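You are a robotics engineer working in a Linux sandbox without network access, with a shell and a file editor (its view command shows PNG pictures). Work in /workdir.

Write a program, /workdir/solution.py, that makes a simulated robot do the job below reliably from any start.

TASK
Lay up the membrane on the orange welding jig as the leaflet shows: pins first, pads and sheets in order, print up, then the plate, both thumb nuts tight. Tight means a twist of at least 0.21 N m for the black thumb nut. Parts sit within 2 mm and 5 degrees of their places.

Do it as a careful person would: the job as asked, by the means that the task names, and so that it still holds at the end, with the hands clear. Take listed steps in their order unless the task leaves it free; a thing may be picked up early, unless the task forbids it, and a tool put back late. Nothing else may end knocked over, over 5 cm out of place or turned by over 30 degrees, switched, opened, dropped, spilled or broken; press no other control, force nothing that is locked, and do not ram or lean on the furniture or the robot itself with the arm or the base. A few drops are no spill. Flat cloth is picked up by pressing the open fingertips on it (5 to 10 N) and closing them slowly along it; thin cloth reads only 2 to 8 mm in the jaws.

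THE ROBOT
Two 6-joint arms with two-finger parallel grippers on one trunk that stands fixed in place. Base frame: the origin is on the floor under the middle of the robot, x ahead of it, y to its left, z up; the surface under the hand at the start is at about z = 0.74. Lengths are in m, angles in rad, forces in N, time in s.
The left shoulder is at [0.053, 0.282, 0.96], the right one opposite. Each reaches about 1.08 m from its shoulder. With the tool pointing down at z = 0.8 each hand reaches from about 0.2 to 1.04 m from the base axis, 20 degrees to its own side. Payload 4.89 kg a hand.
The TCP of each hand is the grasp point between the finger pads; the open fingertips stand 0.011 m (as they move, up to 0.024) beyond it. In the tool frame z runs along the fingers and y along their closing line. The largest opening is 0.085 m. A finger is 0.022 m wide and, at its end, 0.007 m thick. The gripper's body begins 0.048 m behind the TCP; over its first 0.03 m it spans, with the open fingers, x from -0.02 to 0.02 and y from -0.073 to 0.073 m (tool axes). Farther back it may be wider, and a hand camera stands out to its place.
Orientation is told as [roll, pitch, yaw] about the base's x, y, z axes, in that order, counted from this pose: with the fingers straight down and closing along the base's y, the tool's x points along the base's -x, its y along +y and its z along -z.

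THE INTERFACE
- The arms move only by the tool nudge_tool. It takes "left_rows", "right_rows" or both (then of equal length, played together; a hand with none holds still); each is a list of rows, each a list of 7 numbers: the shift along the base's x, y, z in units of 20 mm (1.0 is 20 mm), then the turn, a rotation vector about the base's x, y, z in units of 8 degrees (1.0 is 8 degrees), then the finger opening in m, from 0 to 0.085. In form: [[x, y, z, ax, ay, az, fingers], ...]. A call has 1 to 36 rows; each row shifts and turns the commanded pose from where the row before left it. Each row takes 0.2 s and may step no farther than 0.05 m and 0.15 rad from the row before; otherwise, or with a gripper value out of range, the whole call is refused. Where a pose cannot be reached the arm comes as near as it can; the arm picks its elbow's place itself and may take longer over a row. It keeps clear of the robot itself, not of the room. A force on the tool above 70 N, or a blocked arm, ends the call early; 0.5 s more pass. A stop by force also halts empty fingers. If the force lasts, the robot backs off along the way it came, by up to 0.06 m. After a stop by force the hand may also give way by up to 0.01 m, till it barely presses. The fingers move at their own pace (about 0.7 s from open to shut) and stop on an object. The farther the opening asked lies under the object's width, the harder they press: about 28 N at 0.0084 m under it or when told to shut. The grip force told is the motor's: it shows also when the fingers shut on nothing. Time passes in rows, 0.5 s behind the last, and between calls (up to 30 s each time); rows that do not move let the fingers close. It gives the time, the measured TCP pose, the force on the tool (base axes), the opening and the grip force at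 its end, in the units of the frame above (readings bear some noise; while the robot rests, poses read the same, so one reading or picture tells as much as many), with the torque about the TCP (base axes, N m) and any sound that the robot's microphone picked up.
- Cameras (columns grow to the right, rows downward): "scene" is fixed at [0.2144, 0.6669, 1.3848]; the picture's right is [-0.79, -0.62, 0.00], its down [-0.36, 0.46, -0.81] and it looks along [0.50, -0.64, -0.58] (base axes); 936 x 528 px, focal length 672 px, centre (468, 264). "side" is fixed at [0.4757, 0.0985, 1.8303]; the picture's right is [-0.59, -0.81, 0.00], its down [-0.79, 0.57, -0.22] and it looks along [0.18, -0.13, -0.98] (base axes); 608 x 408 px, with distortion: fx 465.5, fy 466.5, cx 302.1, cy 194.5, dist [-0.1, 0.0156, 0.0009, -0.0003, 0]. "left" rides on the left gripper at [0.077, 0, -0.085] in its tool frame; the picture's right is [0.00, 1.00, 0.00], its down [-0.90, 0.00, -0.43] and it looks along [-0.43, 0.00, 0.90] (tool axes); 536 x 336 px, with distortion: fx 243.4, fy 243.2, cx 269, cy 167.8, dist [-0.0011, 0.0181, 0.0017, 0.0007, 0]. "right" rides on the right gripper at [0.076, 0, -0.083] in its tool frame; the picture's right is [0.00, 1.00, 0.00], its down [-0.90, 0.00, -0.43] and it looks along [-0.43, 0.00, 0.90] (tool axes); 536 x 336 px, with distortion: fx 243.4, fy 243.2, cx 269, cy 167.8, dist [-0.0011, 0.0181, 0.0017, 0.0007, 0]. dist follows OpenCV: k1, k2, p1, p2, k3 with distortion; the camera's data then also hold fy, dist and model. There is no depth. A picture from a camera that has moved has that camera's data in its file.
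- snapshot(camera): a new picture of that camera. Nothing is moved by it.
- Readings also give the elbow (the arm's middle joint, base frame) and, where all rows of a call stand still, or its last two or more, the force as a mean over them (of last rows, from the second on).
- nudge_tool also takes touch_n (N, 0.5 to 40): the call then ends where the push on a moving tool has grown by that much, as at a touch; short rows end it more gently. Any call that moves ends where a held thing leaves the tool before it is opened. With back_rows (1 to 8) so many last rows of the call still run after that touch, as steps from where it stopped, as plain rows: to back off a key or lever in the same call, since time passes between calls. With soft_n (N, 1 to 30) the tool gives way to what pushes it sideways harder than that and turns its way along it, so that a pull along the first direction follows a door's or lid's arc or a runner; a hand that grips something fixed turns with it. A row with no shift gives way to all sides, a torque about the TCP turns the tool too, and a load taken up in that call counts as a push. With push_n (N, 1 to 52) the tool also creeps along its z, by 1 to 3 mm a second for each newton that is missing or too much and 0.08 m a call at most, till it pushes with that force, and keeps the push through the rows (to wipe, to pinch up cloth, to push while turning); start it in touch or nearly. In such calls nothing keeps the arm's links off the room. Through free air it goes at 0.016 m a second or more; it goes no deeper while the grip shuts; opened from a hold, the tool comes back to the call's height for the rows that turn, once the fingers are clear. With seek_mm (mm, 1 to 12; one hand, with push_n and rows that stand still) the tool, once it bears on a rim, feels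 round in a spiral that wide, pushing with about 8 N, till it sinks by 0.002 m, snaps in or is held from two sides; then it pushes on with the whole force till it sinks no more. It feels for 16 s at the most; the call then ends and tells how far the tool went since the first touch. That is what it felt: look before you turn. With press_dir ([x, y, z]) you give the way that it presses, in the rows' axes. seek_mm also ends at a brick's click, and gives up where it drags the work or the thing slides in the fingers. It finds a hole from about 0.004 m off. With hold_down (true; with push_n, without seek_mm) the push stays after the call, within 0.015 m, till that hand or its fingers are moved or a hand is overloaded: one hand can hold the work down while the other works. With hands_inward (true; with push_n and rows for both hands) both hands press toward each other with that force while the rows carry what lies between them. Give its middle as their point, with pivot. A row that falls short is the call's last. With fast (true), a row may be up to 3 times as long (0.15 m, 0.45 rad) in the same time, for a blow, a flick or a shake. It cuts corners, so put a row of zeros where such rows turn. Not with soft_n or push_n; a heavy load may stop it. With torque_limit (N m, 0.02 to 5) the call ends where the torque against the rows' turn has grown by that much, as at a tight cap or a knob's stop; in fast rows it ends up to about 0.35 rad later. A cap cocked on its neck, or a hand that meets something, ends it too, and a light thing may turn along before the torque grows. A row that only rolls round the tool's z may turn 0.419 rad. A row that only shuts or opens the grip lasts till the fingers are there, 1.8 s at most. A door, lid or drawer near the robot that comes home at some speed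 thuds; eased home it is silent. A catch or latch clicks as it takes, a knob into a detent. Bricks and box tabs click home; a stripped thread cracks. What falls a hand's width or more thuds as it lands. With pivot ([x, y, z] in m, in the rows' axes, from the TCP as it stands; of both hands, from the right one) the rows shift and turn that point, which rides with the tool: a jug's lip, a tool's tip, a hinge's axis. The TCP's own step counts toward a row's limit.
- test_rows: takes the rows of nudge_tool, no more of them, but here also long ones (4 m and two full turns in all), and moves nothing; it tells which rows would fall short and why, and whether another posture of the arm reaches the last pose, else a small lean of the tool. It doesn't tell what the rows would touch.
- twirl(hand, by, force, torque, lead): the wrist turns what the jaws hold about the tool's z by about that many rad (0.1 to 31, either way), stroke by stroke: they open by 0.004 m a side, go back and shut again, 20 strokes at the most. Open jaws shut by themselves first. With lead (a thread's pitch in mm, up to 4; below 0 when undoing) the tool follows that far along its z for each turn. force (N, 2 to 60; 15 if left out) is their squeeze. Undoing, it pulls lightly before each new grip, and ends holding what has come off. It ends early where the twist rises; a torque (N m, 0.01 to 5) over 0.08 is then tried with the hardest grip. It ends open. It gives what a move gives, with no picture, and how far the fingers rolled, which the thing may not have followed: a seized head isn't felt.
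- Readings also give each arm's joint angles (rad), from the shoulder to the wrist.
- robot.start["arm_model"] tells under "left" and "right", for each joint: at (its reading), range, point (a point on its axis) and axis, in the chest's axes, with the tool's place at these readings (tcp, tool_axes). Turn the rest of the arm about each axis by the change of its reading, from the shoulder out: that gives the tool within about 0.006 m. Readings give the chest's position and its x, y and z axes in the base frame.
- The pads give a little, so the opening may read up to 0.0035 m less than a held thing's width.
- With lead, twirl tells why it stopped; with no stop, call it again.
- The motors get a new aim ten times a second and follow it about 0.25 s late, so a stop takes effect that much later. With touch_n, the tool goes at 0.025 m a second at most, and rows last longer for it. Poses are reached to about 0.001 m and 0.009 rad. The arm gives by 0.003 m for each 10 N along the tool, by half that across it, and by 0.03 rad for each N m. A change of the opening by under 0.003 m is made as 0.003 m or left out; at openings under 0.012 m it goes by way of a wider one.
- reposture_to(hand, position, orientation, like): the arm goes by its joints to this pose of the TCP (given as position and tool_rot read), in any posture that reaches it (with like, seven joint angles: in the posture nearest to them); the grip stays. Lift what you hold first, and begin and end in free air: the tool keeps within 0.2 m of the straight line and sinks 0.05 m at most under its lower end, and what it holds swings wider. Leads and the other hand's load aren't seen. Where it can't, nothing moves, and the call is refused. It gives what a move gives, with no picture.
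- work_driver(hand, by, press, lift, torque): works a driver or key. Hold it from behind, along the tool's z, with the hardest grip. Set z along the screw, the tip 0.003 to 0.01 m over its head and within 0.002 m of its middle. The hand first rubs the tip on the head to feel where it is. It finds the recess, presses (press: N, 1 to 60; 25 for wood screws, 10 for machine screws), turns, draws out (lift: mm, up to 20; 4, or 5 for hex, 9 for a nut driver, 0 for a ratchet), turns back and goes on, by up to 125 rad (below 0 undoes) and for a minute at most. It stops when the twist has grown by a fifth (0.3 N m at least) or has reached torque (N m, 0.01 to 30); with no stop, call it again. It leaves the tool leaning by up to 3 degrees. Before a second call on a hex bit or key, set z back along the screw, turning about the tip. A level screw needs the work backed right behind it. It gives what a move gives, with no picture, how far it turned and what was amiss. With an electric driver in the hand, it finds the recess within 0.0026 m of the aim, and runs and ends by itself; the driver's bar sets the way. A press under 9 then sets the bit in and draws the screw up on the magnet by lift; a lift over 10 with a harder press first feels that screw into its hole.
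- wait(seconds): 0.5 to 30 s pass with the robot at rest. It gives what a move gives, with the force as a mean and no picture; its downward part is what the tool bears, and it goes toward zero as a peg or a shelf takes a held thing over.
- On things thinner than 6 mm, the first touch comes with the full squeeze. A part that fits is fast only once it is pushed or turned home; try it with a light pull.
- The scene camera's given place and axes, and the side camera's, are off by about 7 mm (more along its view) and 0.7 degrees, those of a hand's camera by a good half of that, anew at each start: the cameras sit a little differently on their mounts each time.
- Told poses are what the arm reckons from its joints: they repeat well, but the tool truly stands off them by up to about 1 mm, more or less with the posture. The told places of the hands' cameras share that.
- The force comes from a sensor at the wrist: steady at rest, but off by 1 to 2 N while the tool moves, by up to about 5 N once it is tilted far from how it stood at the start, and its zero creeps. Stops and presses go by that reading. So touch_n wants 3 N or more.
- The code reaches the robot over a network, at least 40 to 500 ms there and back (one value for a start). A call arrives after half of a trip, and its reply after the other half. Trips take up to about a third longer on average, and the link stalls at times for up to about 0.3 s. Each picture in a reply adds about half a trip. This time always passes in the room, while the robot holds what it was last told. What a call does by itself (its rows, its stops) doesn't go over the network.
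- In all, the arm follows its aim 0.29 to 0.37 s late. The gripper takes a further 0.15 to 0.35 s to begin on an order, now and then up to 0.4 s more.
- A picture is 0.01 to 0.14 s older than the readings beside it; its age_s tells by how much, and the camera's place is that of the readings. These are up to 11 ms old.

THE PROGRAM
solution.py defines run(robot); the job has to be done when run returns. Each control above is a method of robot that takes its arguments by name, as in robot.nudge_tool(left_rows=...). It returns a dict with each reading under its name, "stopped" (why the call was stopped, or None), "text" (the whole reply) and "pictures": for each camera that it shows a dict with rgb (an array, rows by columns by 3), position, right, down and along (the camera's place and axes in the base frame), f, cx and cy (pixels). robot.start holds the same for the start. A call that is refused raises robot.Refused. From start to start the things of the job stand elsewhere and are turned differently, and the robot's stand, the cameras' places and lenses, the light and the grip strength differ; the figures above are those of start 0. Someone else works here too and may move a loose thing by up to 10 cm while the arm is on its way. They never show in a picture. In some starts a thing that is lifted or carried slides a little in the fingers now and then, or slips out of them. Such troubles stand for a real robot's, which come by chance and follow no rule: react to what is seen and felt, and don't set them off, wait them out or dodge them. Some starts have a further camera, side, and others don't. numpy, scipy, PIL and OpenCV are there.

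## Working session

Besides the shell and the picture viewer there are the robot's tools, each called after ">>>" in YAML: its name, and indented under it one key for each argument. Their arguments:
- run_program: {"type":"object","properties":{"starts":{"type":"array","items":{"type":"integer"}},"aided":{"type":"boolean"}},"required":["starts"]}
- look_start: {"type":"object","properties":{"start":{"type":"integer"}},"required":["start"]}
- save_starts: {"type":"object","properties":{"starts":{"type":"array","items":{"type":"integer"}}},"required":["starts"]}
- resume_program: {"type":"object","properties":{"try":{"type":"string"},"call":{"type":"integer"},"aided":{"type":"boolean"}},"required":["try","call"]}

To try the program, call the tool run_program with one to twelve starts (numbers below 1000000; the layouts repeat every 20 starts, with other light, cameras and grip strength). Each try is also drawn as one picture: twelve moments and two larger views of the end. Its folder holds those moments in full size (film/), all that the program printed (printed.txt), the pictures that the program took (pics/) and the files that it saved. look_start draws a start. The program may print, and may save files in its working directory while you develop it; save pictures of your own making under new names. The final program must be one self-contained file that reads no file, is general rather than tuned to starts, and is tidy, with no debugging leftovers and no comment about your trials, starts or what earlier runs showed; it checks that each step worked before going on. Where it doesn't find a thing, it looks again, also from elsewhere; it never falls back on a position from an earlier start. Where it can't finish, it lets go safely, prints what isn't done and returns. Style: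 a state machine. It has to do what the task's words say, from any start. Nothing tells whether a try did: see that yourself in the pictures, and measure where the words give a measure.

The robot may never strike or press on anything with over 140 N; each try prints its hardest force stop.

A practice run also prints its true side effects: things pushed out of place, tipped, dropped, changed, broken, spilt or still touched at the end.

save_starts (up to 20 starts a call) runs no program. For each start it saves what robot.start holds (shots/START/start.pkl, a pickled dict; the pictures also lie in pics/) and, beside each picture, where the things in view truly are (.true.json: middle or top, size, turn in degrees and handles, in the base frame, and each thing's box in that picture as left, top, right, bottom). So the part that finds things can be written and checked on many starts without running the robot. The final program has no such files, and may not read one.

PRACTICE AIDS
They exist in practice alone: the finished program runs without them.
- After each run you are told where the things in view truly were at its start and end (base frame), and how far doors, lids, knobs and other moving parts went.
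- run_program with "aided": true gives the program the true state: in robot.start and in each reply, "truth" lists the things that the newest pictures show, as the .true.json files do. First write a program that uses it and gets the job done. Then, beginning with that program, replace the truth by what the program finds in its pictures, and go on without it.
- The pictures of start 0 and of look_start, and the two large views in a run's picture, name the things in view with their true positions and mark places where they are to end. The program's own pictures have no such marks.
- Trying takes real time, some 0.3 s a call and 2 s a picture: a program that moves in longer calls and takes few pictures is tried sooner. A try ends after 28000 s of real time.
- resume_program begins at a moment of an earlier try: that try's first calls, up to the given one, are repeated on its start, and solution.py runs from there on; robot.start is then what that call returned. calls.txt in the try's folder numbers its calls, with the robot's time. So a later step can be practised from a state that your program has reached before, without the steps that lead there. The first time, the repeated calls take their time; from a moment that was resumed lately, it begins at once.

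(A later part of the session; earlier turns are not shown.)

```bash
cd /workdir && cat dev/src/d_find.py
```

```text
# ---------------------------------------------------------------- evidence in pictures, from -1 (no) to 1 (yes)

def hue(rgb):
    log = np.log(rgb + 4)
    return log[..., ::2] - log[..., 1:2]


def hue_distances(rgb):
    red, blue = np.moveaxis(hue(rgb), -1, 0)
    return {name: np.hypot(red - known[0], blue - known[1]) for name, known in HUES.items()}


def colour_evidence(rgb, name):
    """Whether the hue is nearer to this one than to any other; the two reds count as one."""
    distance = hue_distances(rgb)
    own = np.min([distance.pop(key) for key in (('jig', 'pad') if name in ('jig', 'pad') else (name,))], 0)
    return np.clip((np.min(list(distance.values()), 0) - own) / 0.2, -1, 1)


def light_evidence(rgb):
    return np.minimum(colour_evidence(rgb, 'grey'), np.clip((rgb[..., 0] - 80) / 20, -1, 1))


def dark_evidence(rgb):
    return np.minimum(colour_evidence(rgb, 'grey'), np.clip((135 - rgb[..., 0]) / 30, -1, 1))


def layer_evidence(rgb, kind, near_jig=False):
    if kind in ('white', 'plate'):
        return light_evidence(rgb)
    evidence = colour_evidence(rgb, kind)
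    if kind == 'green':     # in glare its hue comes close to the mat's
        return np.maximum(evidence, np.clip((rgb[..., 1] - rgb[..., 0] - 65) / 15, -1, 1))
    if kind == 'pad' and near_jig:
        distance = hue_distances(rgb)
        return np.clip((distance['jig'] - distance['pad']) / 0.1, -1, evidence)
    return evidence


def brass_evidence(rgb):
    """Any yellow: brass is pale where it mirrors a lamp."""
    red, blue = np.moveaxis(hue(rgb), -1, 0)
    return np.clip(np.minimum(-0.42 - blue, 0.33 - abs(red - 0.15)) / 0.12, -1, 1)


def nut_evidence(rgb):
    return np.maximum(dark_evidence(rgb), brass_evidence(rgb))


def blanked(rgb, seen):
    """The picture, with the mat's hue wherever it is blind."""
    mat = np.exp(np.float32([HUES['mat'][0], 0, HUES['mat'][1]])) * np.median(rgb[seen, 1])
    return np.where(seen[..., None], rgb, mat)


def stands_out(image, size):
    """By how much things less than size pixels wide exceed their surroundings."""
    return cv2.morphologyEx(image, cv2.MORPH_TOPHAT, cv2.getStructuringElement(cv2.MORPH_ELLIPSE, (int(size) | 1,) * 2))


def steel_evidence(rgb, pixel_size):
    """Something slender that is greyer and paler than what it lies on."""
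    grey = -hue_distances(rgb)['grey']
    greyer, *paler = (stands_out(image, 0.02 / pixel_size) for image in (grey, *np.log([rgb[..., 0] + 6, rgb[..., 2] + 6])))
    paler = np.max(paler, 0)
    evidence = np.maximum(np.minimum(greyer / 0.12 - 2, paler / 0.1 - 1), paler / 0.25 - 2)
    return np.clip(np.minimum(evidence, (grey + 0.38) / 0.08), -1, 1)


def bore_evidence(rgb, pixel_size):
    return np.clip(3 * stands_out(-np.log(rgb.mean(-1) + 6), 0.018 / pixel_size) - 1, -1, 1)


# ---------------------------------------------------------------- searching for patterns

def within(x, y, width, length):
    return (abs(x) < width / 2) & (abs(y) < length / 2)


def framed(x, y, width, length, margin):
    """A pattern that asks for evidence inside a rectangle and for none around it."""
    return 2.0 * within(x, y, width, length) - within(x, y, width + 2 * margin, length + 2 * margin)


def ringed(x, y, radius, inner, outer):
    """A pattern that asks for evidence inside a circle and for none in a ring around it."""
    distance = np.hypot(x, y)
    return 1.0 * (distance < radius) - ((inner < distance) & (distance < outer))


def degrees(*arguments):
    return np.radians(np.arange(*arguments))


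class Chart:
    """A grid over an area (middle and half sides) on which views are merged and searched."""

    def __init__(self, area, z, cell):
        self.cell = cell
        axes = [middle + np.arange(-half, half, cell) for middle, half in zip(*area)]
        self.points = np.stack(np.meshgrid(*axes, [z], indexing='ij'), -1)[:, :, 0]

    def inside(self, box):
        covered = np.zeros(self.points.shape[:2], np.uint8)
        cells = (box.corners() - self.points[0, 0])[:, 1::-1] / self.cell
        return cv2.fillConvexPoly(covered, cv2.convexHull(np.round(cells).astype(np.int32)), 1) > 0

    def merge(self, views, measure):
        """The mean of measure(rgb) over the views, near ones first, and how many see each cell."""
        total, weights, count = np.zeros((3, *self.points.shape[:2]), np.float32)
        for view in views:
            near = view.faces(self.points)
            for part in ndimage.find_objects(near.astype(int)):
                pixels = view.project(self.points[part])
                seen = near[part] & (view.sample(view.clear, pixels) > 0.99)
                if seen.any():
                    weight = seen / np.sum((self.points[part] - view.camera.p) ** 2, -1) ** 2
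                    total[part] += weight * measure(blanked(view.sample(view.rgb, pixels), seen))
                    weights[part] += weight
                    count[part] += seen
        return total / np.maximum(weights, 1e-6), count

    def search(self, evidence, pattern, size, yaws, least, allowed=True):
        """Poses at which the evidence matches pattern(x, y), the best first, each with its score."""
        steps = np.arange(-int(size / self.cell), int(size / self.cell) + 1) * self.cell
        x, y = np.meshgrid(steps, steps, indexing='ij')
        best, angle = np.zeros((2, *evidence.shape), np.float32)
        for yaw in yaws:
            c, s = np.cos(yaw), np.sin(yaw)
            kernel = pattern(c * x + s * y, c * y - s * x).astype(np.float32)
            for side in (kernel > 0, kernel < 0):
                kernel[side] /= 2 * abs(kernel[side].sum())
            score = cv2.filter2D(evidence, -1, kernel, borderType=cv2.BORDER_CONSTANT) * allowed
            angle[score > best] = yaw
            best = np.maximum(best, score)
        while best.max() > least:
            cell = np.unravel_index(np.argmax(best), best.shape)
            yield Pose.flat(*self.points[cell], angle[cell]), best[cell]
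            best[np.linalg.norm(self.points[..., :2] - self.points[cell][:2], axis=-1) < min(size, 0.04)] = 0


# ---------------------------------------------------------------- the fixed things

def find_jig(views, area, bench):
    def pattern(x, y):
        return framed(x, y, *BASE_SIZE[:2], 0.016) - 4.0 * within(x - LABEL[0], y, *LABEL[1:])

    chart = Chart(area, bench + BASE_SIZE[2], 0.003)
    evidence, _ = chart.merge(views, lambda rgb: colour_evidence(rgb, 'jig'))
    for pose, _ in chart.search(evidence, pattern, 0.18, degrees(-180, 180, 4), 0.5):
        return pose.shifted(-BASE_SIZE[2] * UP)
    return None


def fit_jig(views, pose):
    """The jig's pose together with the mounting of the camera that took the views."""
    top = BASE_SIZE[2]
    marks = [hole(rectangle(LABEL[0], 0, top, *LABEL[1:]))]
    marks += [hole(ring(x, y, top + 0.0005, SCREW_RADIUS, 10)) for x, y in SCREWS]
    edges = rectangle(0, 0, top, *BASE_SIZE[:2])
    sights = [(view, view.rgb[..., 1] - view.rgb[..., 0],
               np.vstack([sharp_edges(edges, pose.inverse()(view.camera.p), top), *marks])) for view in views]
    return fit_outline(sights, pose, (0.01, 0.01, 0, 0, 0, 0.05), (0.004,) * 3 + (0.01,) * 3,
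                       reaches=(20, 14, 8, 4, 2, 2))


def find_holder(views, area, bench):
    def pattern(x, y):
        return framed(x, y, *HOLDER_SIZE[:2], 0.008)

    chart = Chart(area, bench + HOLDER_SIZE[2], 0.0015)
    evidence, _ = chart.merge(views, dark_evidence)
    for pose, _ in chart.search(evidence, pattern, 0.08, degrees(-90, 90, 2), 0.5):
        return [Box('holder', pose.shifted(-HOLDER_SIZE[2] * UP), HOLDER_SIZE)]
    return []


def find_leaflet(views, area, bench):
    """The leaflet's board, found by its foot, with its stand and the wall behind it."""
    width = BOARD_SIZE[1]

    def pattern(x, y):
        ends = within(x - 0.004, abs(y) - width / 2 - 0.015, 0.016, 0.030)
        return 1.0 * within(x - 0.006, y, 0.012, width) - within(x + 0.005, y, 0.010, width) - 4.0 * ends

    chart = Chart(area, bench + 0.002, 0.002)
    evidence, _ = chart.merge(views, light_evidence)
    for foot, _ in chart.search(evidence, pattern, 0.25, degrees(-30, 30, 0.75), 0.55):
        slope = foot * Pose(R=turn((0, -BOARD_SLOPE, 0)))
        return [Box('leaflet', slope * Pose((BOARD_SIZE[0] / 2, 0, -BOARD_SIZE[2])), BOARD_SIZE),
                Box('leaflet', foot * Pose((0.145, 0, 0)), (0.10, width, 0.13)),
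                Box('wall', Pose(foot.p + (0.26, 0, 0)), (0.10, 2.0, 1.0))]
    return []


# ---------------------------------------------------------------- fitting the parts

def layer_outline(kind):
    width, length, top = SIZES[kind]
    holes = [ring(x, y, top, PIN_HOLE_RADIUS) for x, y in BUSHINGS]
    holes += [ring(x, y, top, STUD_HOLE_RADIUS) for x, y in STUDS]
    return np.vstack([rectangle(0, 0, top, width, length), hole(np.vstack(holes))])


def fit_layer(views, kind, pose, spread, reaches):
    """Fit a sheet, a pad or the plate by where its own colour ends."""
    top = SIZES[kind][2]
    plain = pose([[(x, y, top) for x in (-0.018, -0.012, 0.012, 0.018) for y in np.arange(-0.12, 0.121, 0.005)
                   if kind in ('pad', 'plate') or abs(y) > 0.09]])
    sights = []
    for view in views:
        own = view.colours(plain)
        if len(own) > 8:
            outline = sharp_edges(layer_outline(kind), pose.inverse()(view.camera.p), top)
            sights.append((view, view.rgb - np.median(own, 0), outline))
    return fit_outline(sights, pose, spread, reaches=reaches, bleed=0.3) if sights else Fit(pose, None, 0.0, 0)


def holes_found(views, kind, pose):
    """How many of a layer's holes show as plain discs of another colour, which its print does not."""
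    top = SIZES[kind][2]
    circles = discs((0.0012, top / 2), (0.003, top / 2), (0.0078, top))
    points = pose(np.array([(*xy, 0) for xy in BUSHINGS + STUDS])[:, None] + circles)
    found = 0.0
    for view in views:
        pixels = view.project(points)
        inner, outer = np.split(np.log(view.sample(view.rgb, pixels) + 8), [32], 1)
        inside, around = (np.linalg.norm(shades - np.median(outer, 1)[:, None], axis=-1) for shades in (inner, outer))
        plainness = np.percentile(inside, 25, 1) - np.percentile(around, 75, 1)
        found += np.clip(plainness / 0.12 - 1, 0, 1) @ (view.sample(view.clear, pixels).min(1) > 0.99)
    return found


def best_layer(views, kind, fits, merit):
    """The holes tell roughly where a layer is and which way round, and the merit of its fit tells exactly."""
    rough = max(fits, key=lambda fit: merit(fit) + 20 * holes_found(views, kind, fit.pose))
    return max((fit for fit in fits if fit.pose.near(rough.pose, 0.005, 1.0)), key=merit)


def lengthwise(pose, step):
    """The pose, slid along its length either way: a layer's long edges fit at each of these."""
    return [pose * Pose((0, y, 0)) for y in np.arange(-0.054, 0.055, step)]


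def fit_held_layer(view, kind, grip):
    """Fit a layer in the jaws, which may have slid, tipped or rolled from where the grip had it."""
    def merit(fit):
        change = grip * view.tool.inverse() * fit.pose
        return fit.count - abs(turn_vector(change.R)) @ (100, 30, 0) - 700 * min(np.linalg.norm(change.p), 0.012)

    def best(guesses):
        spread = (0.001, 0.002, 0.002, 0.025, 0.01, 0.01)
        return best_layer([view], kind, [fit_layer([view], kind, guess, spread, (4, 2, 2)) for guess in guesses], merit)

    tools = [view.tool.nudged((slide, 0, sink, 0, tip, 0))
             for tip, slide, sink in product(np.linspace(-0.3, 0.3, 13), (-0.004, 0.0, 0.004), (-0.004, 0.0, 0.004))]
    for holds in ([grip.inverse()], lengthwise(grip.inverse(), 0.018)):
        fit = best(lengthwise(best(tool * hold for tool, hold in product(tools, holds)).pose, 0.003))
        if fit.share > 0.62:
            break
    rolled = best(fit.pose.nudged((0, 0, rise, 0, roll, 0))
                  for roll, rise in product(np.linspace(-0.24, 0.24, 13), (-0.002, 0.0, 0.002)))
    return rolled if rolled.count > fit.count + 10 else fit


def fit_resting_layer(views, part):
    """Fit a layer near a pose, either way round."""
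    spread = (0.004, 0.004, 0.004, 0.01, 0.002 if part.pose.tilt < 0.02 else 0.05, 0.04)

    def best(guesses):
        fits = [fit_layer(views, part.kind, guess * Pose.flat(0, 0, 0, end), spread, (8, 5, 3, 2, 2))
                for guess, end in product(guesses, (0, np.pi))]
        return best_layer(views, part.kind, fits, lambda fit: fit.count)

    fit = best([part.pose])
    return best(lengthwise(fit.pose, 0.009)) if 0.3 < fit.share < 0.7 else fit


def shows_on_top(view, kind, under, pose):
    """Whether the plain ends of a layer at this pose have its colour rather than that of the one under it."""
    colours = view.colours(pose([corners((-0.018, -0.012, 0.012, 0.018), (-0.12, -0.1, 0.1, 0.12), (0,))]))
    out_of_glare = colours[np.argsort(colours.min(1))[:8]]
    distance = hue_distances(out_of_glare)
    own, other = (distance.get(name, distance['grey']) for name in (kind, under))
    return np.sum(own < other) > max(3, 0.7 * len(own))


def fit_nut(views, pose, spread):
    """Fit an upright nut by its rim and its dark bore."""
    radius, height = PROFILES['nut'][-1]
    top = pose([discs((0.6 * radius, height))])
    sights = []
    for view in views:
        rim = sharp_edges(ring(0, 0, height, radius, 36), pose.inverse()(view.camera.p), 0.003)
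        own = np.median(view.sample(view.rgb, view.project(top)), 1)
        sights += [(view, (view.rgb - own) * 150 / (own.mean() + 20), rim),
                   (view, 60 * np.log(view.rgb.mean(-1) + 6), ring(0, 0, height, BORE_RADIUS))]
    return fit_outline(sights, pose, spread, bleed=0.2)


def wrong_way_up(views, pose):
    """From 0 to 1: how much the face that a nut turns to the views is brass instead of black, or the reverse."""
    wrong = []
    for view in views:
        facing = unit(view.camera.p - pose.p) @ pose.R[:, 2]
        face = view.project(pose([discs((0.0065, SIZES['nut'][2] * (facing > 0)))]))
        wrong.append(abs(facing) * np.mean(facing * brass_evidence(view.sample(view.rgb, face)) > 0))
    return np.mean(wrong)


def fit_tipped_nut(views, part):
    """Scores and poses of a nut, from each way that it can rest, by its knob, its boss and its bore."""
    boss, _, (_, height) = PROFILES['nut']
    clues = []
    for view in views:
        bore = bore_evidence(view.rgb, view.pixel_size(part.middle))
        clues += [(view, nut_evidence(view.rgb), discs(*PROFILES['nut']), 0.005),
                  (view, 0.6 * brass_evidence(view.rgb), discs(boss), 0.003),
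                  (view, 0.4 * bore, discs((BORE_RADIUS, height)), 0.003),
                  (view, 0.2 * bore, discs((BORE_RADIUS, 0.0)), 0.003)]
    rests = [(0, 0, 0.03), (np.pi, 0, 0.03), *product((NUT_LEAN, np.pi / 2), degrees(0, 360, 90), (0.3,))]
    for tilt, yaw, wobble in rests:
        guess = Box.about('nut', Pose.flat(*part.middle, yaw).tipped(tilt))
        score, pose = fit_silhouettes(clues, guess, (0.003, 0.003, 0.003, wobble, wobble, 0), 100)
        yield score - wrong_way_up(views, pose), pose


def fit_pin(views, pose):
    """The score and pose of a standing pin, by the flat of its tip: that is greyer or paler than all around it."""
    tip = ring(0, 0, SIZES['pin'][2], PIN_TIP_RADIUS)

    def colours(scale):
        points = pose(tip[None, :, :3] * (scale, scale, 1))
        return np.vstack([view.sample(view.rgb, view.project(points)) for view in views])

    for reach in (4, 2):
        sights = [(view, view.rgb - own.mean(0), tip) for view, own in zip(views, colours(0.3))]
        fit = fit_outline(sights, pose, (0.002, 0.002, 0.003, 0, 0, 0), reaches=(reach, 2), bleed=0.2)
        pose = fit.pose
    own, around = (np.log(rgb.min(-1) + 6) - hue_distances(rgb)['grey'] for rgb in (colours(0.6), colours(1.5)))
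    return fit.share * np.clip(np.median(own - around) / 0.25, 0, 1), pose


def fit_lying_pin(views, part):
    """Scores and poses of a lying pin, with its tip at either end."""
    shape = discs(*PROFILES['pin'])
    clues = [(view, steel_evidence(blanked(view.rgb, view.clear > 0), view.pixel_size(part.middle)), shape, 0.002)
             for view in views]
    for end in (0, np.pi):
        guess = Box.about('pin', Pose(part.middle, turn(end * UP) @ part.pose.R))
        yield fit_silhouettes(clues, guess, (0.002, 0.002, 0.002, 0.06, 0.06, 0))


def refit(views, part):
    """Scores, from 0 to about 1, and poses at which the views show a part near its own pose."""
    if part.kind in LAYERS:
        fit = fit_resting_layer(views, part)
        return [(fit.share * (fit.count > 40 and abs(fit.pose.p[2] - part.pose.p[2]) < 0.008), fit.pose)]
    views = [view for view in views if view.shows(part.middle)]
    if not views:
        return [(0.0, part.pose)]
    if part.kind == 'pin' and part.pose.tilt < 0.6:
        return [fit_pin(views, part.pose.shifted(shift)) for shift in corners(*[(0, -0.003, 0.003)] * 2, (0,))]
    if part.upright and wrong_way_up(views, part.pose) < 0.3:
        fit = fit_nut(views, part.pose, (0.003, 0.003, 0.002, 0, 0, 0))
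        return [(fit.share, fit.pose)]
    return list((fit_lying_pin if part.kind == 'pin' else fit_tipped_nut)(views, part))


# ---------------------------------------------------------------- looking for the parts

class Scan:
    """Guesses, each a score and a Box, at parts that rest on the bench, the racks or the holder."""
    tip_heights = (0.030,)

    def __init__(self, bench, views, area, kind):
        self.bench, self.views, self.area, self.kind = bench, views, area, kind

    def guesses(self):
        return {'pin': self.pins, 'nut': self.nuts}.get(self.kind, self.layers)()

    def evidence(self, chart, measure, hidden):
        hidden = self.bench.boxes() if hidden is None else hidden
        return chart.merge([view.without(hidden) for view in self.views], measure)

    def peaks(self, height, cell, measure, pattern, size, yaws=(0.0,), hidden=None, most=5):
        """The places where a pattern shows best at a height, other than on known things (or just on these)."""
        chart = Chart(self.area, self.bench.height + height, cell)
        evidence, count = self.evidence(chart, measure, hidden)
        return islice(chart.search(evidence, pattern, size, yaws, 0.3, count > 1), most)

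    def layers(self):
        kind = self.kind
        width, length, thickness = SIZES[kind]

        def pattern(x, y):
            holes = sum(np.hypot(x - a, y - b) < 0.005 for a, b in BUSHINGS + STUDS)
            printed = within(x, y, width - 0.008, 0.145) & (kind not in ('pad', 'plate'))
            return framed(x, y, width, length, 0.008) - 4.0 * holes - printed

        top = thickness + (0.0 if kind == 'plate' else RACK_HEIGHT)
        for pose, score in self.peaks(top, 0.002, lambda rgb: layer_evidence(rgb, kind), pattern, 0.14,
                                      degrees(-180, 180, 4), self.bench.boxes('rack'), 3):
            yield score, Box(kind, pose.shifted(-thickness * UP))

    def nut_peaks(self, height):
        return self.peaks(height, 0.0015, nut_evidence, lambda x, y: ringed(x, y, 0.012, 0.018, 0.026), 0.03, most=3)

    def nuts(self):
        height = SIZES['nut'][2]
        for pose, score in self.nut_peaks(height):
            yield score, Box('nut', pose.shifted(-height * UP))

    def pins(self):
        """A standing pin mirrors its surroundings and shows only its tip; a lying one shows whole."""
        width, _, length = SIZES['pin']

        def steel(rgb):
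            return steel_evidence(rgb, 0.001)

        def tip(x, y):
            return ringed(x, y, PIN_TIP_RADIUS, 0.006, 0.010)

        def body(x, y):
            around = 1.0 * within(x, y, width + 0.012, length + 0.013) - within(x, y, width + 0.004, length + 0.005)
            return within(x, y, width - 0.003, length - 0.003) - around

        hidden = self.bench.boxes('holder', 'jig', 'plate', 'pin')
        for height in self.tip_heights:
            for pose, score in self.peaks(height, 0.001, steel, tip, 0.012, hidden=hidden):
                yield score, Box('pin', pose.shifted(-length * UP))
        for pose, score in self.peaks(width / 2, 0.001, steel, body, 0.024, degrees(0, 180, 10), most=3):
            yield score + 0.2, Box.about('pin', pose.tipped(np.pi / 2))


class FallScan(Scan):
    """Guesses at parts that have fallen, onto anything and any way up: they are new since the first views."""
    tip_heights = (0.020, 0.029)

    def evidence(self, chart, measure, hidden):
        if self.kind not in LAYERS:     # heights count from whatever lies on the bench
            rises = [chart.inside(box) * (box.top - self.bench.height) for box in self.bench.supports()]
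            chart.points[..., 2] += np.max(rises, 0)
        gone = [part for part in self.bench.first_parts if part.kind == self.kind]
        then, seen = chart.merge([view.without(gone) for view in self.bench.first_views], measure)
        now, count = super().evidence(chart, measure, hidden or self.bench.of_kind('rack') * (self.kind == 'pin'))
        return np.clip(now - cv2.dilate(np.where(seen, then, np.float32(-1)), None) - 1, -1, 1), count

    def layers(self):
        kind = self.kind
        width, length, thickness = SIZES[kind]
        face = corners((-width / 2, width / 2), (-length / 2, length / 2), (thickness,))

        def measure(rgb):
            return layer_evidence(rgb, kind, near_jig=True)

        views = [view.without(self.bench.of_kind(kind)) for view in self.views]
        for height in (0.01, 0.035, 0.06):
            for pose, score in self.peaks(height, 0.003, measure, lambda x, y: framed(x, y, width, length, 0.012),
                                          0.15, degrees(-90, 90, 4), most=2):
                sights = [(view, measure(view.rgb)) for view in views if view.faces(pose.p)]
                for band, spread in ((0.012, (0.008, 0.012, 0.012, 0.1, 0.3, 0.05)),
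                                     (0.004, (0.002, 0.003, 0.003, 0.02, 0.1, 0.01))):
                    _, pose = fit_silhouettes([(*sight, face, band) for sight in sights], Box(kind, pose), spread)
                yield score, Box(kind, pose)

    def nuts(self):
        for pose, score in self.nut_peaks(0.011):
            yield score, Box.about('nut', pose.tipped(NUT_LEAN))
        for seat, rise in product(self.bench.seats('nut'), (0.001, 0.005, 0.009)):
            yield 0.5, Box('nut', self.bench.jig * Pose(seat + rise * UP))
```

```bash
cd /workdir && cat dev/src/e_bench.py dev/src/f_arm.py
```

```text
SURE_SCORE = 1.0        # for a new find: its pattern's score and its fit's together
FAIR_SCORE = 0.8        # the same, for a part that is hard to find
LEAST_SCORE = 0.38      # for the fit of a part where it is expected


class Bench:
    """What is known of the bench: the fixed things and the parts, each as a Box."""

    def __init__(self, jig):
        self.jig, self.height = jig, jig.p[2]
        self.base = Box('jig', jig, BASE_SIZE)
        self.stack = Box('stack', jig, (*SIZES['pad'][:2], 0.1))        # the room that the layers need
        self.fixed = [self.base, Box('jig', jig, BED_SIZE)]
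        self.fixed += [Box('stud', jig * Pose((x, y, 0)), STUD_SIZE) for x, y in STUDS]
        self.edge = -np.inf     # x of its front edge, which is felt only if a sheet has to be dragged
        self.parts = []
        self.doubts = []        # finds that a second look did not bear out
        self.whole = (jig.p[:2] + (0.075, 0), (0.345, 0.44))
        self.first_views, self.first_parts = [], []     # the bench as it was found

    def boxes(self, *but):
        """Everything but these boxes and kinds."""
        return [box for box in self.fixed + self.parts if box not in but and box.kind not in but]

    def near(self, point, *but):
        """What a hand at work near a point might meet."""
        return [box for box in self.boxes(*but) if np.linalg.norm(box.middle - point) < 0.2 + max(box.size)]

    def supports(self):
        return [box for box in self.fixed + self.parts if box.kind in ('jig', 'holder', *LAYERS)]

    def of_kind(self, kind):
        return [box for box in self.fixed + self.parts if box.kind == kind and not box.placed]

    def missing(self, kind):
        return LEAFLET.count(kind) - sum(part.kind == kind for part in self.parts)

    def undisturbed(self, part):
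        return any(map(part.coincides, self.first_parts))

    def ceiling(self):
        """A height that is clear of all but the leaflet."""
        return max(box.top for box in self.boxes('leaflet', 'wall')) + 0.012

    def forget(self, part):
        self.parts = [other for other in self.parts if other is not part]

    def update(self, views, area, wanted, least):
        """Check the loose parts against views of an area, and look for those missing.

        The wanted kind may have fallen, and a find of it counts from the least score on.
        """
        if not self.of_kind('leaflet'):
            self.fixed += find_leaflet(views, area, self.height)
        if not self.of_kind('holder'):
            self.fixed += find_holder(views, area, self.height)
        for part in self.parts:
            inside = np.all(abs(part.middle[:2] - area[0]) < area[1])
            if inside and not part.placed and sum(view.shows(part.middle) for view in views) > 1:
                self.confirm(views, part)
        for kind in (*LAYERS, 'nut', 'pin'):
            if kind == 'nut' and not self.first_views:
                self.add_racks()
            if self.missing(kind):
                scans = (Scan, FallScan) if self.first_views and kind == wanted else (Scan,)
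                guesses = [guess for scan in scans for guess in scan(self, views, area, kind).guesses()]
                self.choose_among(views, guesses, least if kind == wanted else SURE_SCORE)
        if not self.first_views:
            self.first_views, self.first_parts = views, [copy(part) for part in self.parts]

    def choose_among(self, views, guesses, least):
        """Take up the best of some guesses, each a score and a Box, for parts that are missing."""
        guesses = [(score + self.refit(views, part), part) for score, part in guesses]
        guesses.sort(key=lambda guess: 0.3 * sum(map(guess[1].coincides, self.doubts)) - guess[0])
        for score, part in guesses:
            if score > least and self.missing(part.kind) and not any(map(part.coincides, self.parts)):
                self.parts.append(part)

    def confirm(self, views, part):
        """Correct a part's pose from views, or forget it if they do not show it."""
        shown = self.refit(views, part) > LEAST_SCORE
        if not shown:
            self.forget(part)
            self.doubts.append(part)
        return shown

    def refit(self, views, part):
        """Give a part the pose that agrees best with the views and with what it can rest on; returns the score."""
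        if part.kind == 'pin' and part.pose.tilt > 0.6:     # it is hard to tell from grey things beside it
            beside = [box for box in self.near(part.middle, part, 'jig', 'wall')
                      if box.kind == 'rack' or not (box.covers(part.middle) or part.coincides(box))]
            views = [view.without(beside) for view in views if view.shows(part.middle)]
        best = -np.inf
        for score, pose in refit(views, part):
            guess = Box(part.kind, pose)
            score -= 50 * self.bed_down(guess)
            if score > best:
                best, part.pose = score, guess.pose
        return best

    def carries(self, part):
        """Whether a part touches the bench itself."""
        return part.hull()[:, 2].min() < self.height + 0.002

    def ground(self, points):
        """The height of what is under each of these points."""
        return np.max([np.where(box.covers(points, -0.002), box.top, self.height)
                       for box in self.boxes(*PROFILES, 'leaflet', 'wall')], 0)

    def bed_down(self, part):
        """Bring a pin or nut that nearly rests to rest; returns how far a part floats or is sunk into the bench."""
        if part.kind in LAYERS:
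            return max(self.height - part.corners()[:, 2].min() - 0.003, 0)
        propped = self.ground(part.hull()).max() > self.ground(part.middle)
        for tilt in (0, np.pi) if part.kind == 'nut' else (np.pi / 2,):
            if abs(part.pose.tilt - tilt) < (0.15 if propped else 0.35):
                part.pose = Box.about(part.kind, Pose.flat(*part.middle, part.pose.hinge).tipped(tilt)).pose
        tip = part.pose(part.size * UP)
        for bushing in self.jig([(*xy, BED_SIZE[2] - 0.005) for xy in BUSHINGS]) if part.kind == 'pin' else ():
            if 0.0035 < np.hypot(*(tip - bushing)[:2]) < 0.012 and 0.024 < (tip - bushing)[2] < 0.032:
                axis = unit(tip - bushing)      # it is cocked in the bushing's mouth
                part.pose = Pose(tip - part.size[2] * axis, turn(np.cross(UP, axis)))
        hull = part.hull()
        gap = np.min(hull[:, 2] - self.ground(hull))
        if part.pose.tilt > 0.6 and abs(gap) < 0.005:
            part.pose = part.pose.shifted(-gap * UP)
        return max(gap - 0.003, self.height - hull[:, 2].min() - 0.003, 0)

    def add_racks(self):
        """A rack stands under each row of sheets: three bars on two low rails."""
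        left = [part for part in self.parts if part.kind in LAYERS and part.kind != 'plate']
        while left:
            row = [part for part in left if abs(left[0].pose.inverse()(part.pose.p)[1]) < 0.1]
            left = [part for part in left if part not in row]
            middle = np.mean([part.pose.p for part in row], 0)
            frame = Pose.flat(*middle[:2], self.height, row[0].pose.yaw)
            half = max(abs(frame.inverse()(part.pose.p)[0]) for part in row) + RACK_OVERHANG
            self.fixed += [Box('rack', frame * Pose((0, y, 0)), (2 * half, 0.015, RACK_HEIGHT)) for y in RACK_BARS]
            self.fixed += [Box('rack', frame * Pose((x * (half - 0.008), 0, 0)), (0.017, 0.16, 0.005)) for x in (-1, 1)]

    def seats(self, kind):
        """The free places for a part of this kind, as points in the jig's frame."""
        placed = [part for part in self.parts if part.placed]
        stack = BED_SIZE[2] + sum(part.size[2] for part in placed if part.kind in LAYERS)
        if kind in LAYERS:
            return [np.array([0, 0, stack])]
        points = [np.r_[xy, PIN_SEAT] for xy in BUSHINGS] if kind == 'pin' else [np.r_[xy, stack] for xy in STUDS]
        return [point for point in points
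                if not any(part.kind == kind and part.covers(self.jig(point)) for part in placed)]

    def seat_under(self, part):
        """The free place that a part has found by itself, though it may not be right down; or None."""
        pose = self.jig.inverse() * part.pose
        turned = abs(pose.yaw) * part.size[1] / 2 if part.kind in LAYERS else 0.0
        for seat in self.seats(part.kind):
            if np.hypot(*(pose.p - seat)[:2]) + turned < 0.0035 and pose.p[2] < seat[2] + 0.016 and part.upright:
                return seat
        return None

    def spots(self, part):
        """Free places on the bench in front of the jig, where either hand gets at a part."""
        points = [self.jig.p + (x, y, 0) for x in (-0.13, -0.16, -0.11, -0.19) for y in (0, 0.04, -0.04, 0.08, -0.08)]
        boxes = self.boxes(part)
        room = [min(Box(part.kind, Pose(point)).gap(*boxes), 0.05) for point in points]
        return [points[k] for k in np.argsort(-np.round(room, 2), kind='stable')[:5] if room[k] > 0.008]


# ---------------------------------------------------------------- the arms

class Link:
    """Calls the robot and keeps its latest readings."""

    def __init__(self, robot):
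        self.robot = robot
        self.reply = robot.start

    def call(self, control, **arguments):
        try:
            reply = getattr(self.robot, control)(**arguments)
        except self.robot.Refused as refusal:
            raise Trouble(f'{control} was refused: {refusal}')
        if 'time_s' in reply:
            self.reply = reply
        return reply


class Arm:
    """One arm: its readings, its reach, its moves and its camera."""

    def __init__(self, link, name):
        self.link, self.name = link, name
        self.side = 1 if name == 'left' else -1
        self.opening = min(self.width, WIDE_OPEN)
        self.aim = self.pose            # the commanded pose, from which the next rows count
        self.mounting = np.zeros(6)
        self.jig = None                 # the jig's pose as this arm reckons it
        start = link.robot.start
        model = start['arm_model'][name]
        point, across = np.array(model['point']), np.array(model['axis'][1])
        in_plane = point - np.outer(point @ across, across)
        self.shoulder = np.array(start['chest position']) + point[0]
        self.stretch = sum(np.linalg.norm(in_plane[a] - in_plane[b]) for a, b in ((3, 1), (4, 3)))
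        self.offset = (point[6] - point[0]) @ across
        self.hand = (model['tcp'] - point[5]) @ model['tool_axes'][2]
        self.wrist = np.sqrt(np.sum((model['tcp'] - point[5]) ** 2) - self.hand ** 2)

    def reading(self, what):
        return np.array(self.link.reply[f'{self.name}_{what}'], float)

    @property
    def pose(self):
        R = Rotation.from_euler('xyz', self.reading('tool_rot')).as_matrix() @ FINGERS_DOWN
        return Pose(self.reading('position'), R)

    @property
    def width(self):
        return float(self.reading('gripper_width'))

    def posture(self, tool):
        """With the tool at this pose: the reach to spare, the arm's heading and the wrist's roll."""
        wrist = tool.p - self.hand * tool.R[:, 2] - self.shoulder
        radius = max(np.hypot(*wrist[:2]), abs(self.offset) + 1e-3)
        heading = np.arctan2(wrist[1], wrist[0]) - np.arcsin(self.offset / radius)
        across = np.array([-np.sin(heading), np.cos(heading), 0.0])
        ahead = unit(np.cross(tool.R[:, 2], across))
        spare = self.stretch - np.linalg.norm(wrist - self.offset * across - self.wrist * ahead)
        return spare, heading, np.arctan2(-ahead @ tool.R[:, 1], -ahead @ tool.R[:, 0])

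    def reaches(self, tool):
        spare, _, roll = self.posture(tool)
        x, y, _ = tool([(0, 0, 0), (0, 0, -self.hand), (0.09, 0, -0.09)]).T     # the TCP, the wrist and the camera
        out = np.hypot(x - self.shoulder[0], y - self.shoulder[1])[:2].min()
        clear = x.min() > NEAREST_X and out > NEAREST_REACH and np.all(y[:2] * self.side > -0.22)
        return clear and spare > 0.013 and abs(roll) < 2.9

    def leaning_out(self, tool, pivot):
        """The pose, leaned about a point by as much as it takes to reach it."""
        axis = np.cross(unit((pivot - self.shoulder) * (1, 1, 0)), UP)
        for lean in np.arange(0, 0.9, 0.05):
            leaned = tool.swung(lean * axis, pivot)
            if self.posture(leaned)[0] > 0.014:
                break
        return leaned

    def path(self, poses, step):
        """Poses from one to the next in straight lines, with the wrist inside its range."""
        path = [poses[0]]
        for start, goal in zip(poses, poses[1:]):
            a, b = split_axes(start.R), split_axes(goal.R)
            for angles, pose in ((a, start), (b, goal)):
                heading = self.posture(pose)[1]
                angles[0] = heading + wrap(angles[0] - heading)
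            turning = abs(b[0] - a[0]) + np.linalg.norm(b[1:] - a[1:])
            count = int(np.ceil(max(np.linalg.norm(goal.p - start.p) / step, turning / 0.145) - 1e-4))
            for share in np.arange(1, count + 1) / max(count, 1):
                angles = a + share * (b - a)
                path.append(Pose(start.p + share * (goal.p - start.p), tool_axes(angles[0], angles[1:])))
        return path

    def call(self, control, aim=None, **arguments):
        """Make a call that moves this arm, and follow where its commanded pose has got to."""
        reply = self.link.call(control, **arguments)
        arrived = aim and not reply['stopped'] and aim.near(self.pose, 0.0018, 0.012)
        self.aim = aim.toward(self.pose, 0.3) if arrived else self.pose
        return reply

    def move(self, *poses, opening=None, step=0.04, rest=1, **options):
        """Go through poses and rest for some rows; returns why it was stopped, or None."""
        if opening is not None:
            self.opening = float(np.clip(opening, 0.0, WIDE_OPEN))
        path = self.path([self.aim, *poses], step)
        path += [path[-1]] * rest
        for first in range(0, len(path) - 1, 36):
            part = path[first:first + 37]
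            rows = [[*((b.p - a.p) / 0.02).tolist(),
                     *(turn_vector(b.R @ a.R.T) / np.radians(8)).tolist(), self.opening]
                    for a, b in zip(part, part[1:])]
            stopped = self.call('nudge_tool', part[-1], **{f'{self.name}_rows': rows}, **options)['stopped']
            if stopped:
                return stopped
        return None

    def go(self, *poses, **options):
        """A move through free air."""
        stopped = self.move(*poses, **options)
        if stopped or not self.pose.near(poses[-1], 0.008, 0.05):
            raise Trouble(f'the {self.name} arm was {stopped or "unable to reach its aim"}')

    def settle(self, goal):
        """Go to a pose nearby, as exactly as the steps of the joints allow."""
        for _ in range(4):
            if self.pose.near(goal, 0.0007, 0.006):
                break
            self.go(goal)

    def advance(self, shift, touch):
        """Go by a shift, at last very slowly, or up to a touch; returns how much of the way is left."""
        goal = self.aim.shifted(shift)
        ends = [goal.shifted(-left * unit(shift)) for left in np.linspace(0.009, 0, 8) if left < np.linalg.norm(shift)]
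        self.move(*ends, step=0.003, touch_n=touch)
        return (goal.p - self.pose.p) @ unit(shift)

    def lower(self, z, touch):
        """Go straight down to a height, or to a touch; returns how far above that height it ended."""
        return self.advance(min(z - self.aim.p[2], -1e-4) * UP, touch)

    def jaws(self, opening):
        self.move(opening=opening, rest=3)

    def look(self, opening=None):
        """A picture, blind where the fingers are, or where they would be at this opening."""
        picture = self.link.call('snapshot', camera=self.name)['pictures'][self.name]
        return View(picture, self.pose, opening or self.width, self.mounting)
```

```bash
cd /workdir && cat dev/src/g_plan.py
```

```text
# ---------------------------------------------------------------- planning a grip

@dataclass
class Hold:
    """How a kind of part is held."""
    room: tuple         # by how much the jaws are wider than the part as they come, the roomiest first
    squeeze: float      # by how much they are asked to be narrower than it
    contact: float      # height of the contact over its underside
    depths: tuple       # how far the fingertips go under the contact, when straight and when leaning


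HOLDS = {'pin': Hold((0.014, 0.006), 0.006, 0.019, (0.004, 0.008)),
         'nut': Hold((0.015, 0.008), 0.006, 0.012, (0.007, 0.010)),
         'plate': Hold((0.014, 0.008), 0.010, 0.006, (0.004, 0.0045))}
SHEET_HOLD = Hold((0.014, 0.008), 0.004, 0.0, (0.008, 0.008))
LEAST_DEPTH = 0.0036        # the fingertips are chamfered
LEANS = (0.0, 0.2, 0.35, 0.5, 0.65, 0.8, 0.95)
YAWS = degrees(0, 360, 10)


@dataclass(eq=False)
class Plan:
    part: Box
    grip: Pose = None       # the tool in the part's frame
    width: float = None     # of the part between the jaws
    cost: float = 0.0
    rest: float = None      # the tilt at which the part is set down, unless it goes onto the jig
    pressing: bool = False  # whether the fingertips have to press on what the part lies on
    way: np.ndarray = field(default_factory=UP.copy)    # from where the fingers come
    arm: Arm = None
    opening: float = None
    start: Pose = None      # of the part
    goal: Pose = None
    held: Pose = None       # the grip as last seen

    @property
    def hold(self):
        return HOLDS.get(self.part.kind, SHEET_HOLD)

    @property
    def tool(self):
        """The tool's pose as it takes the part."""
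        return self.start * self.grip


def pinch(width, depth, lean):
    """A tool that shuts along x on the origin, its fingertips this much lower. Its camera is toward y, and uppermost."""
    R = turn((lean, 0, 0)) @ tool_axes(-np.pi / 2)
    slope = max(np.tan(lean), 1e-6)
    chord = (-depth * slope, min(depth / slope, FINGER_WIDTH / np.cos(lean) - depth * slope))
    lowest_corner = np.array([0, -np.mean(chord), -depth])
    return Pose(lowest_corner + FINGER_WIDTH / 2 * R[:, 0] - fingertip(width) * R[:, 2], R)


def pinches(hold, width):
    """Each pinch that may hold a part, with its lean and how much worse it is than the best."""
    for lean in LEANS:
        full = hold.depths[1 if lean else 0]
        for depth in {max(share * full, LEAST_DEPTH) for share in (1, 0.7, 0.45)}:
            yield pinch(width, depth, lean), lean, 2 * lean + 1.5 * (1 - depth / full)


def layer_grips(part):
    """A layer is taken by its long edges, best with most of it in view of the camera.

    Where one of these edges is higher than the other, the jaws may also stay level.
    A pad is just thick enough to be pinched with the fingertips pressed on what it lies on.
    Taken far from its middle the plate may droop, so it is then only moved to where it can be gripped anew.
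    """
    width, _, thickness = part.size
    heavy = part.kind == 'plate'
    offsets = np.linspace(-0.08, 0.08, 9) if heavy else np.r_[np.arange(-0.111, 0.11, 0.011), 0.114]
    slope = np.arcsin(part.pose.R[2, 0])
    for roll in (0.0, slope) if 0.1 < abs(slope) < 0.6 else (0.0,):
        middle = Pose(thickness / 2 * UP, turn((0, roll, 0)))
        cosine, sine = np.cos(roll), abs(np.sin(roll))
        plan = Plan(part, width=width * cosine + thickness * sine, way=(part.pose * middle).R[:, 2])
        contact = plan.hold.contact - thickness + (thickness * cosine - width * sine) / 2
        for end, offset in product((0, np.pi), offsets):
            frame = middle * Pose.flat(0, 0, contact, end) * Pose((0, offset, 0))
            cost = 30 * abs(offset) if heavy else 10 * abs(offset - 0.021)
            cost += 1000 * max(abs(offset) - 0.05, 0) ** 2 + 20 * sine
            for tool, lean, penalty in pinches(plan.hold, plan.width):
                droops = heavy and abs(offset) > (0.05 if lean else 0.07)
                yield replace(plan, grip=frame * tool, cost=cost + penalty + 2 * droops, rest=0.0 if droops else None)
            for height in (0.002, 0.005) if part.kind == 'pad' and plan.way[2] > 0.99 else ():
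                tool = pinch(plan.width, LEAST_DEPTH, 0.0).shifted((LEAST_DEPTH + height) * UP)
                yield replace(plan, grip=frame * tool, cost=cost + 4 + 100 * height, pressing=True)


def round_grips(part, lying):
    """A pin or nut goes onto the jig only from a straight grip; else it is set down, and righted step by step."""
    plan, tilt = Plan(part), part.pose.tilt
    if part.kind == 'nut':
        rests = [rest for rest in (0.0, np.pi / 2, np.pi) if -0.5 < tilt - rest < 2.0]
    else:
        rests = [0.0] if tilt < 0.6 else [0.0, np.pi / 2] if lying else [np.pi / 2]
    manners = [(part.size[0], plan.hold.contact, end, rests) for end in (0, np.pi)[:1 if part.upright else 2]]
    if part.kind == 'pin' and tilt > 1.2:       # between its two ends
        manners += [(part.size[2], part.size[2] / 2, end, [np.pi / 2]) for end in (np.pi / 2, -np.pi / 2)]
    for width, height, end, rests in manners:
        frame = Pose(height * UP).tipped(0 if part.upright else -tilt) * Pose.flat(0, 0, 0, end)
        for tool, lean, penalty in pinches(plan.hold, width):
            if part.upright and not lean:
                yield replace(plan, grip=frame * tool, width=width, cost=penalty)
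            for rest, side in product(rests, (0.0,) if lean else (0.0, -0.007, 0.007)):
                cost = 10 + 6 * rest + penalty + 100 * abs(side) + (width != part.size[0])
                yield replace(plan, grip=frame * tool.shifted((0, side, 0)), width=width, cost=cost, rest=rest)


def starts(part):
    """The poses that a part may be taken to have, each with a penalty: the jaws turn it into line as they shut."""
    if part.kind == 'plate':
        return [(part.pose.nudged((0, 0, abs(cant) * part.size[0] / 2, 0, cant, 0)), 12 * abs(cant))
                for cant in (0.0, -0.04, 0.04, -0.07, 0.07)]
    if part.kind in LAYERS:
        return [(part.pose, 0.0)]
    tilt = 0.0 if part.upright else part.pose.tilt
    skews = (0.0, -0.3, 0.3, -0.6, 0.6, -0.9, 0.9) if tilt > 0.6 else (0.0,)
    hinges = [(yaw, 0.0) for yaw in YAWS] if np.sin(tilt) < 0.1 else [(part.pose.hinge + a, 12 * abs(a)) for a in skews]
    return [(Box.about(part.kind, Pose.flat(*part.middle, hinge).tipped(tilt)).pose, cost) for hinge, cost in hinges]


# ---------------------------------------------------------------- moving a layer that cannot be gripped
# A stroke is a point of the layer, at which the shut fingers act, and the layer's poses on the way.

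def straight(pose, heading, length):
    return [pose.shifted(far * turn(heading * UP)[:, 0]) for far in np.arange(0, length, 0.005)]


def drags(part):
    """Pressed in the middle a sheet goes straight, and pressed near one end it swings about the other."""
    pose, (_, length, thickness) = part.pose, part.size
    for heading in pose.yaw + degrees(90, 450, 30):
        yield (0, 0, thickness), straight(pose, heading, 0.3)
    for end, sense in product((-1, 1), (-1, 1)):
        pivot = pose((0, -end * length / 2, 0))
        yield (0, end * 0.095, thickness), [pose.swung(sense * angle * UP, pivot) for angle in degrees(0, 120, 2)]


def shoves(part):
    """Pushed at the middle of an edge a layer goes straight, and pushed near a corner it swings about the far one."""
    pose, (x, y, top) = part.pose, part.size / (2, 2, 1)
    for side in (-1, 1):
        yield (side * x, 0, top), straight(pose, pose.yaw + (1 + side) * np.pi / 2, 0.08)
        for offset in (0, -0.012, 0.012):
            yield (offset, side * y, top), straight(pose, pose.yaw - side * np.pi / 2, 0.17)
        for end in (-1, 1):
            pivot = pose((side * x, -end * y, 0))
            yield (side * x, end * (y - 0.009), top), [pose.swung(side * end * a * UP, pivot) for a in degrees(20)]


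def track(point, poses):
    return np.array([pose(point) for pose in poses])


def shut_fingers(tip, yaw):
    return Pose(tip + fingertip(0.0) * UP, tool_axes(yaw))


class Planner:
    """Chooses the arm, the grip and the goal for a part."""

    def __init__(self, bench):
        self.bench = bench
        self.failures = set()   # plans that did not work in this step
        self.outsets = []       # how the strokes so far set out; a layer that one has left in place gets another

    def aloft(self, tool, load=None):
        """The pose, raised until the hand and its load (a Box in the tool's frame, which may sag) are clear."""
        points = hand_solids(tool, 0.02).reshape(-1, 3)
        if load is not None:
            points = np.vstack([points, tool(load.corners()) - 0.08 * load.size[1] * UP])
        return tool.shifted(max(self.bench.ceiling() - points[:, 2].min(), 0) * UP)

    def cost(self, arm, tool, openings, boxes, way=UP):
        """How awkward it is to come down to a pose and to have these openings there; infinite if it cannot be done."""
        if not arm.reaches(tool):
            return np.inf
        solids = np.vstack([hand_solids(tool, opening) for opening in openings])
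        heights = solids[..., 2].min(1) - self.bench.height
        meets_bench = np.any((heights < 0.0005) & (solids[..., 0].max(1) > self.bench.edge - 0.008))
        if meets_bench or not arm.reaches(tool.shifted(max(STUD_SIZE[2] + 0.025 - heights.min(), 0) * UP)):
            return np.inf
        solids = np.vstack([solids, *(hand_solids(tool, openings[0]) + rise * way for rise in (0.02, 0.05))])
        room = gaps(solids, tool.R, boxes) if boxes else np.ones(1)
        if room.min() < 0.0005:
            return np.inf
        wanted = np.array([0.03 if box.kind in ('leaflet', 'wall') else 0.01 for box in boxes])
        spare, _, roll = arm.posture(tool)
        return np.sum(np.maximum(1 - room / wanted, 0) ** 2) + 0.03 * roll ** 2 + 0.3 * max(1 - spare / 0.08, 0)

    def goals(self, plan):
        """Where the part may go: its free places on the jig, spots on the bench or, for the plate, the empty holder."""
        part = plan.part
        if plan.rest is None:
            yaws = [0.0] if part.kind in LAYERS else YAWS
            return [plan.arm.jig * Pose.flat(*seat, yaw) for seat in self.bench.seats(part.kind) for yaw in yaws]
        if part.kind == 'plate':
            return [Pose.flat(*holder.middle[:2], holder.top, np.pi * round(plan.start.yaw / np.pi))
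                    for holder in self.bench.of_kind('holder') if not holder.covers(part.middle)]
        resting = Box.about(part.kind, Pose().tipped(plan.rest))
        part_low = resting.hull()[:, 2].min()
        hand_low = hand_solids(resting.pose * plan.grip, plan.width)[..., 2].min() - 0.001
        low = np.clip(hand_low, part_low - 0.007, part_low)
        yaws = (0.0, np.pi) if plan.rest == np.pi / 2 else YAWS[::3]
        return [Pose.flat(*spot - low * UP, yaw) * resting.pose for spot in self.bench.spots(part) for yaw in yaws]

    def with_start(self, plan):
        """The plan with the least awkward way to take the part."""
        boxes, hull = self.bench.near(plan.part.middle, plan.part), plan.part.hull()
        options = []
        for (start, penalty), (rank, room) in product(starts(plan.part), enumerate(plan.hold.room)):
            tool = start * plan.grip
            opening = round(2 * abs((hull - tool.p) @ tool.R[:, 1]).max() + room, 3)
            penalty += 0.3 * rank + sum(0.5 * (failure.arm is plan.arm) + 3 * tool.near(failure.tool, 0.005, 0.12)
                                        for failure in self.failures)
            cost = plan.cost + penalty + self.cost(plan.arm, tool, (opening, plan.width), boxes, plan.way)
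            options.append(replace(plan, start=start, opening=opening, cost=cost))
        return min(options, key=lambda option: option.cost)

    def with_goal(self, plan):
        """The plan with the least awkward goal."""
        stack = [part for part in self.bench.parts if part.placed and part.kind in LAYERS]
        boxes = self.bench.near(self.bench.jig.p, plan.part, *stack)
        options = [replace(plan, cost=np.inf)]
        for goal in self.goals(plan):
            cost = self.cost(plan.arm, goal * plan.grip, (plan.width + plan.hold.room[-1], plan.width), boxes)
            options.append(replace(plan, goal=goal, cost=plan.cost + cost + 3 * np.linalg.norm(goal.p - plan.start.p)))
        return min(options, key=lambda option: option.cost)

    def plan(self, part, arms):
        """The best plan for one of these arms; its cost is infinite if there is none."""
        lying = self.bench.carries(part) and abs(part.pose.tilt - np.pi / 2) < 0.05
        grips = layer_grips(part) if part.kind in LAYERS else round_grips(part, lying)
        best = Plan(part, cost=np.inf)
        for grip, arm in product(sorted(grips, key=lambda grip: grip.cost), arms):
            if grip.cost < best.cost:
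                plan = self.with_start(replace(grip, arm=arm))
                if plan.cost < best.cost:
                    best = min(best, self.with_goal(plan), key=lambda option: option.cost)
        return best

    def free_strokes(self, part, strokes, boxes):
        """Each beginning of an untried stroke that meets nothing, with the room that is then left round the layer."""
        for point, poses in strokes:
            if any(abs(track(point, poses[:5]) - outset).max() < 0.004 for outset in self.outsets):
                continue
            rooms = [gaps(Box(part.kind, pose).corners()[None], pose.R, boxes) for pose in poses]
            for count, (pose, room) in enumerate(zip(poses, rooms), 1):
                inside = min(pose.p[0], pose(point)[0]) - self.bench.edge
                if np.any(room < np.minimum(rooms[0], 0.004) - 0.0015) or inside < 0.03:
                    break
                if count > 4:
                    yield point, poses[:count], room.min()

    def passes(self, arm, tools, boxes):
        return all(self.cost(arm, tool, (0.0,), boxes) < np.inf for tool in tools[::-1])

    def drag(self, part, arms):
        """The arm, its poses and the sheet's, for a drag that brings one end of a sheet over the bench's front edge.

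        A sheet that leans on the jig's base rides up onto it.
        """
        def cost(option):
            _, poses, room = option
            return poses[-1].p[0] + 0.3 * abs(poses[-1].R[1, 1]) - min(room, 0.03) + 1e-4 * len(poses)

        base = self.bench.base
        leans = part.top > base.top and part.gap(base) < 0.002
        boxes = self.bench.boxes(part, base) if leans else self.bench.boxes(part)
        for point, poses, _ in sorted(self.free_strokes(part, drags(part), boxes), key=cost):
            for spin, arm in product(degrees(0, 360, 90), arms):
                tools = [shut_fingers(pose(point) + 0.003 * UP, pose.yaw + spin) for pose in poses]
                if self.passes(arm, tools, boxes):
                    self.outsets.append(track(point, poses[:5]))
                    return arm, tools, poses
        raise Trouble(f'the {part.kind} can be neither gripped nor dragged')

    def shove(self, part, arms):
        """The arm, its poses and the layer's, for a shove that makes room beside the layer's middle.

        Failing that, it brings one end out beyond the jig. A layer that is not flat on the bench rides over the holder.
        """
        def cost(option):
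            _, poses, _ = option
            waist = Box(part.kind, Pose.flat(*poses[-1].p[:2], floor, poses[-1].yaw), (part.size[0], 0.03, 0.1))
            room = waist.gap(*(box for box in solid if box.top > lowest + 0.004))
            return 1e-5 * len(poses) - min(room, 0.025) - 0.02 * min(abs(poses[-1].p[1] - self.bench.jig.p[1]), 0.09)

        floor, lowest, boxes = self.bench.height, part.corners()[:, 2].min(), self.bench.boxes(part)
        solid = boxes if part.top < floor + HOLDER_SIZE[2] + 0.002 else self.bench.boxes(part, 'holder')
        for point, poses, _ in sorted(self.free_strokes(part, shoves(part), solid), key=cost):
            rim = track(point, poses)
            back = -unit(np.gradient(rim, axis=0))
            for depth, spin, arm in product((0.008, 0.0055, 0.0035), degrees(0, 360, 90), arms):
                tips = rim + FINGER_WIDTH / 2 * back - min(depth, rim[0, 2] - floor - 0.001) * UP
                tips[0] += (0.005 + part.size[2] * np.sin(part.pose.tilt)) * back[0]
                tools = [shut_fingers(tip, pose.yaw + spin) for tip, pose in zip(tips, poses)]
                if self.passes(arm, tools[:1], [part]) and self.passes(arm, tools, boxes):
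                    self.outsets.append(rim[:5])
                    return arm, tools, poses
        raise Trouble(f'the {part.kind} can be neither gripped nor shoved')
```

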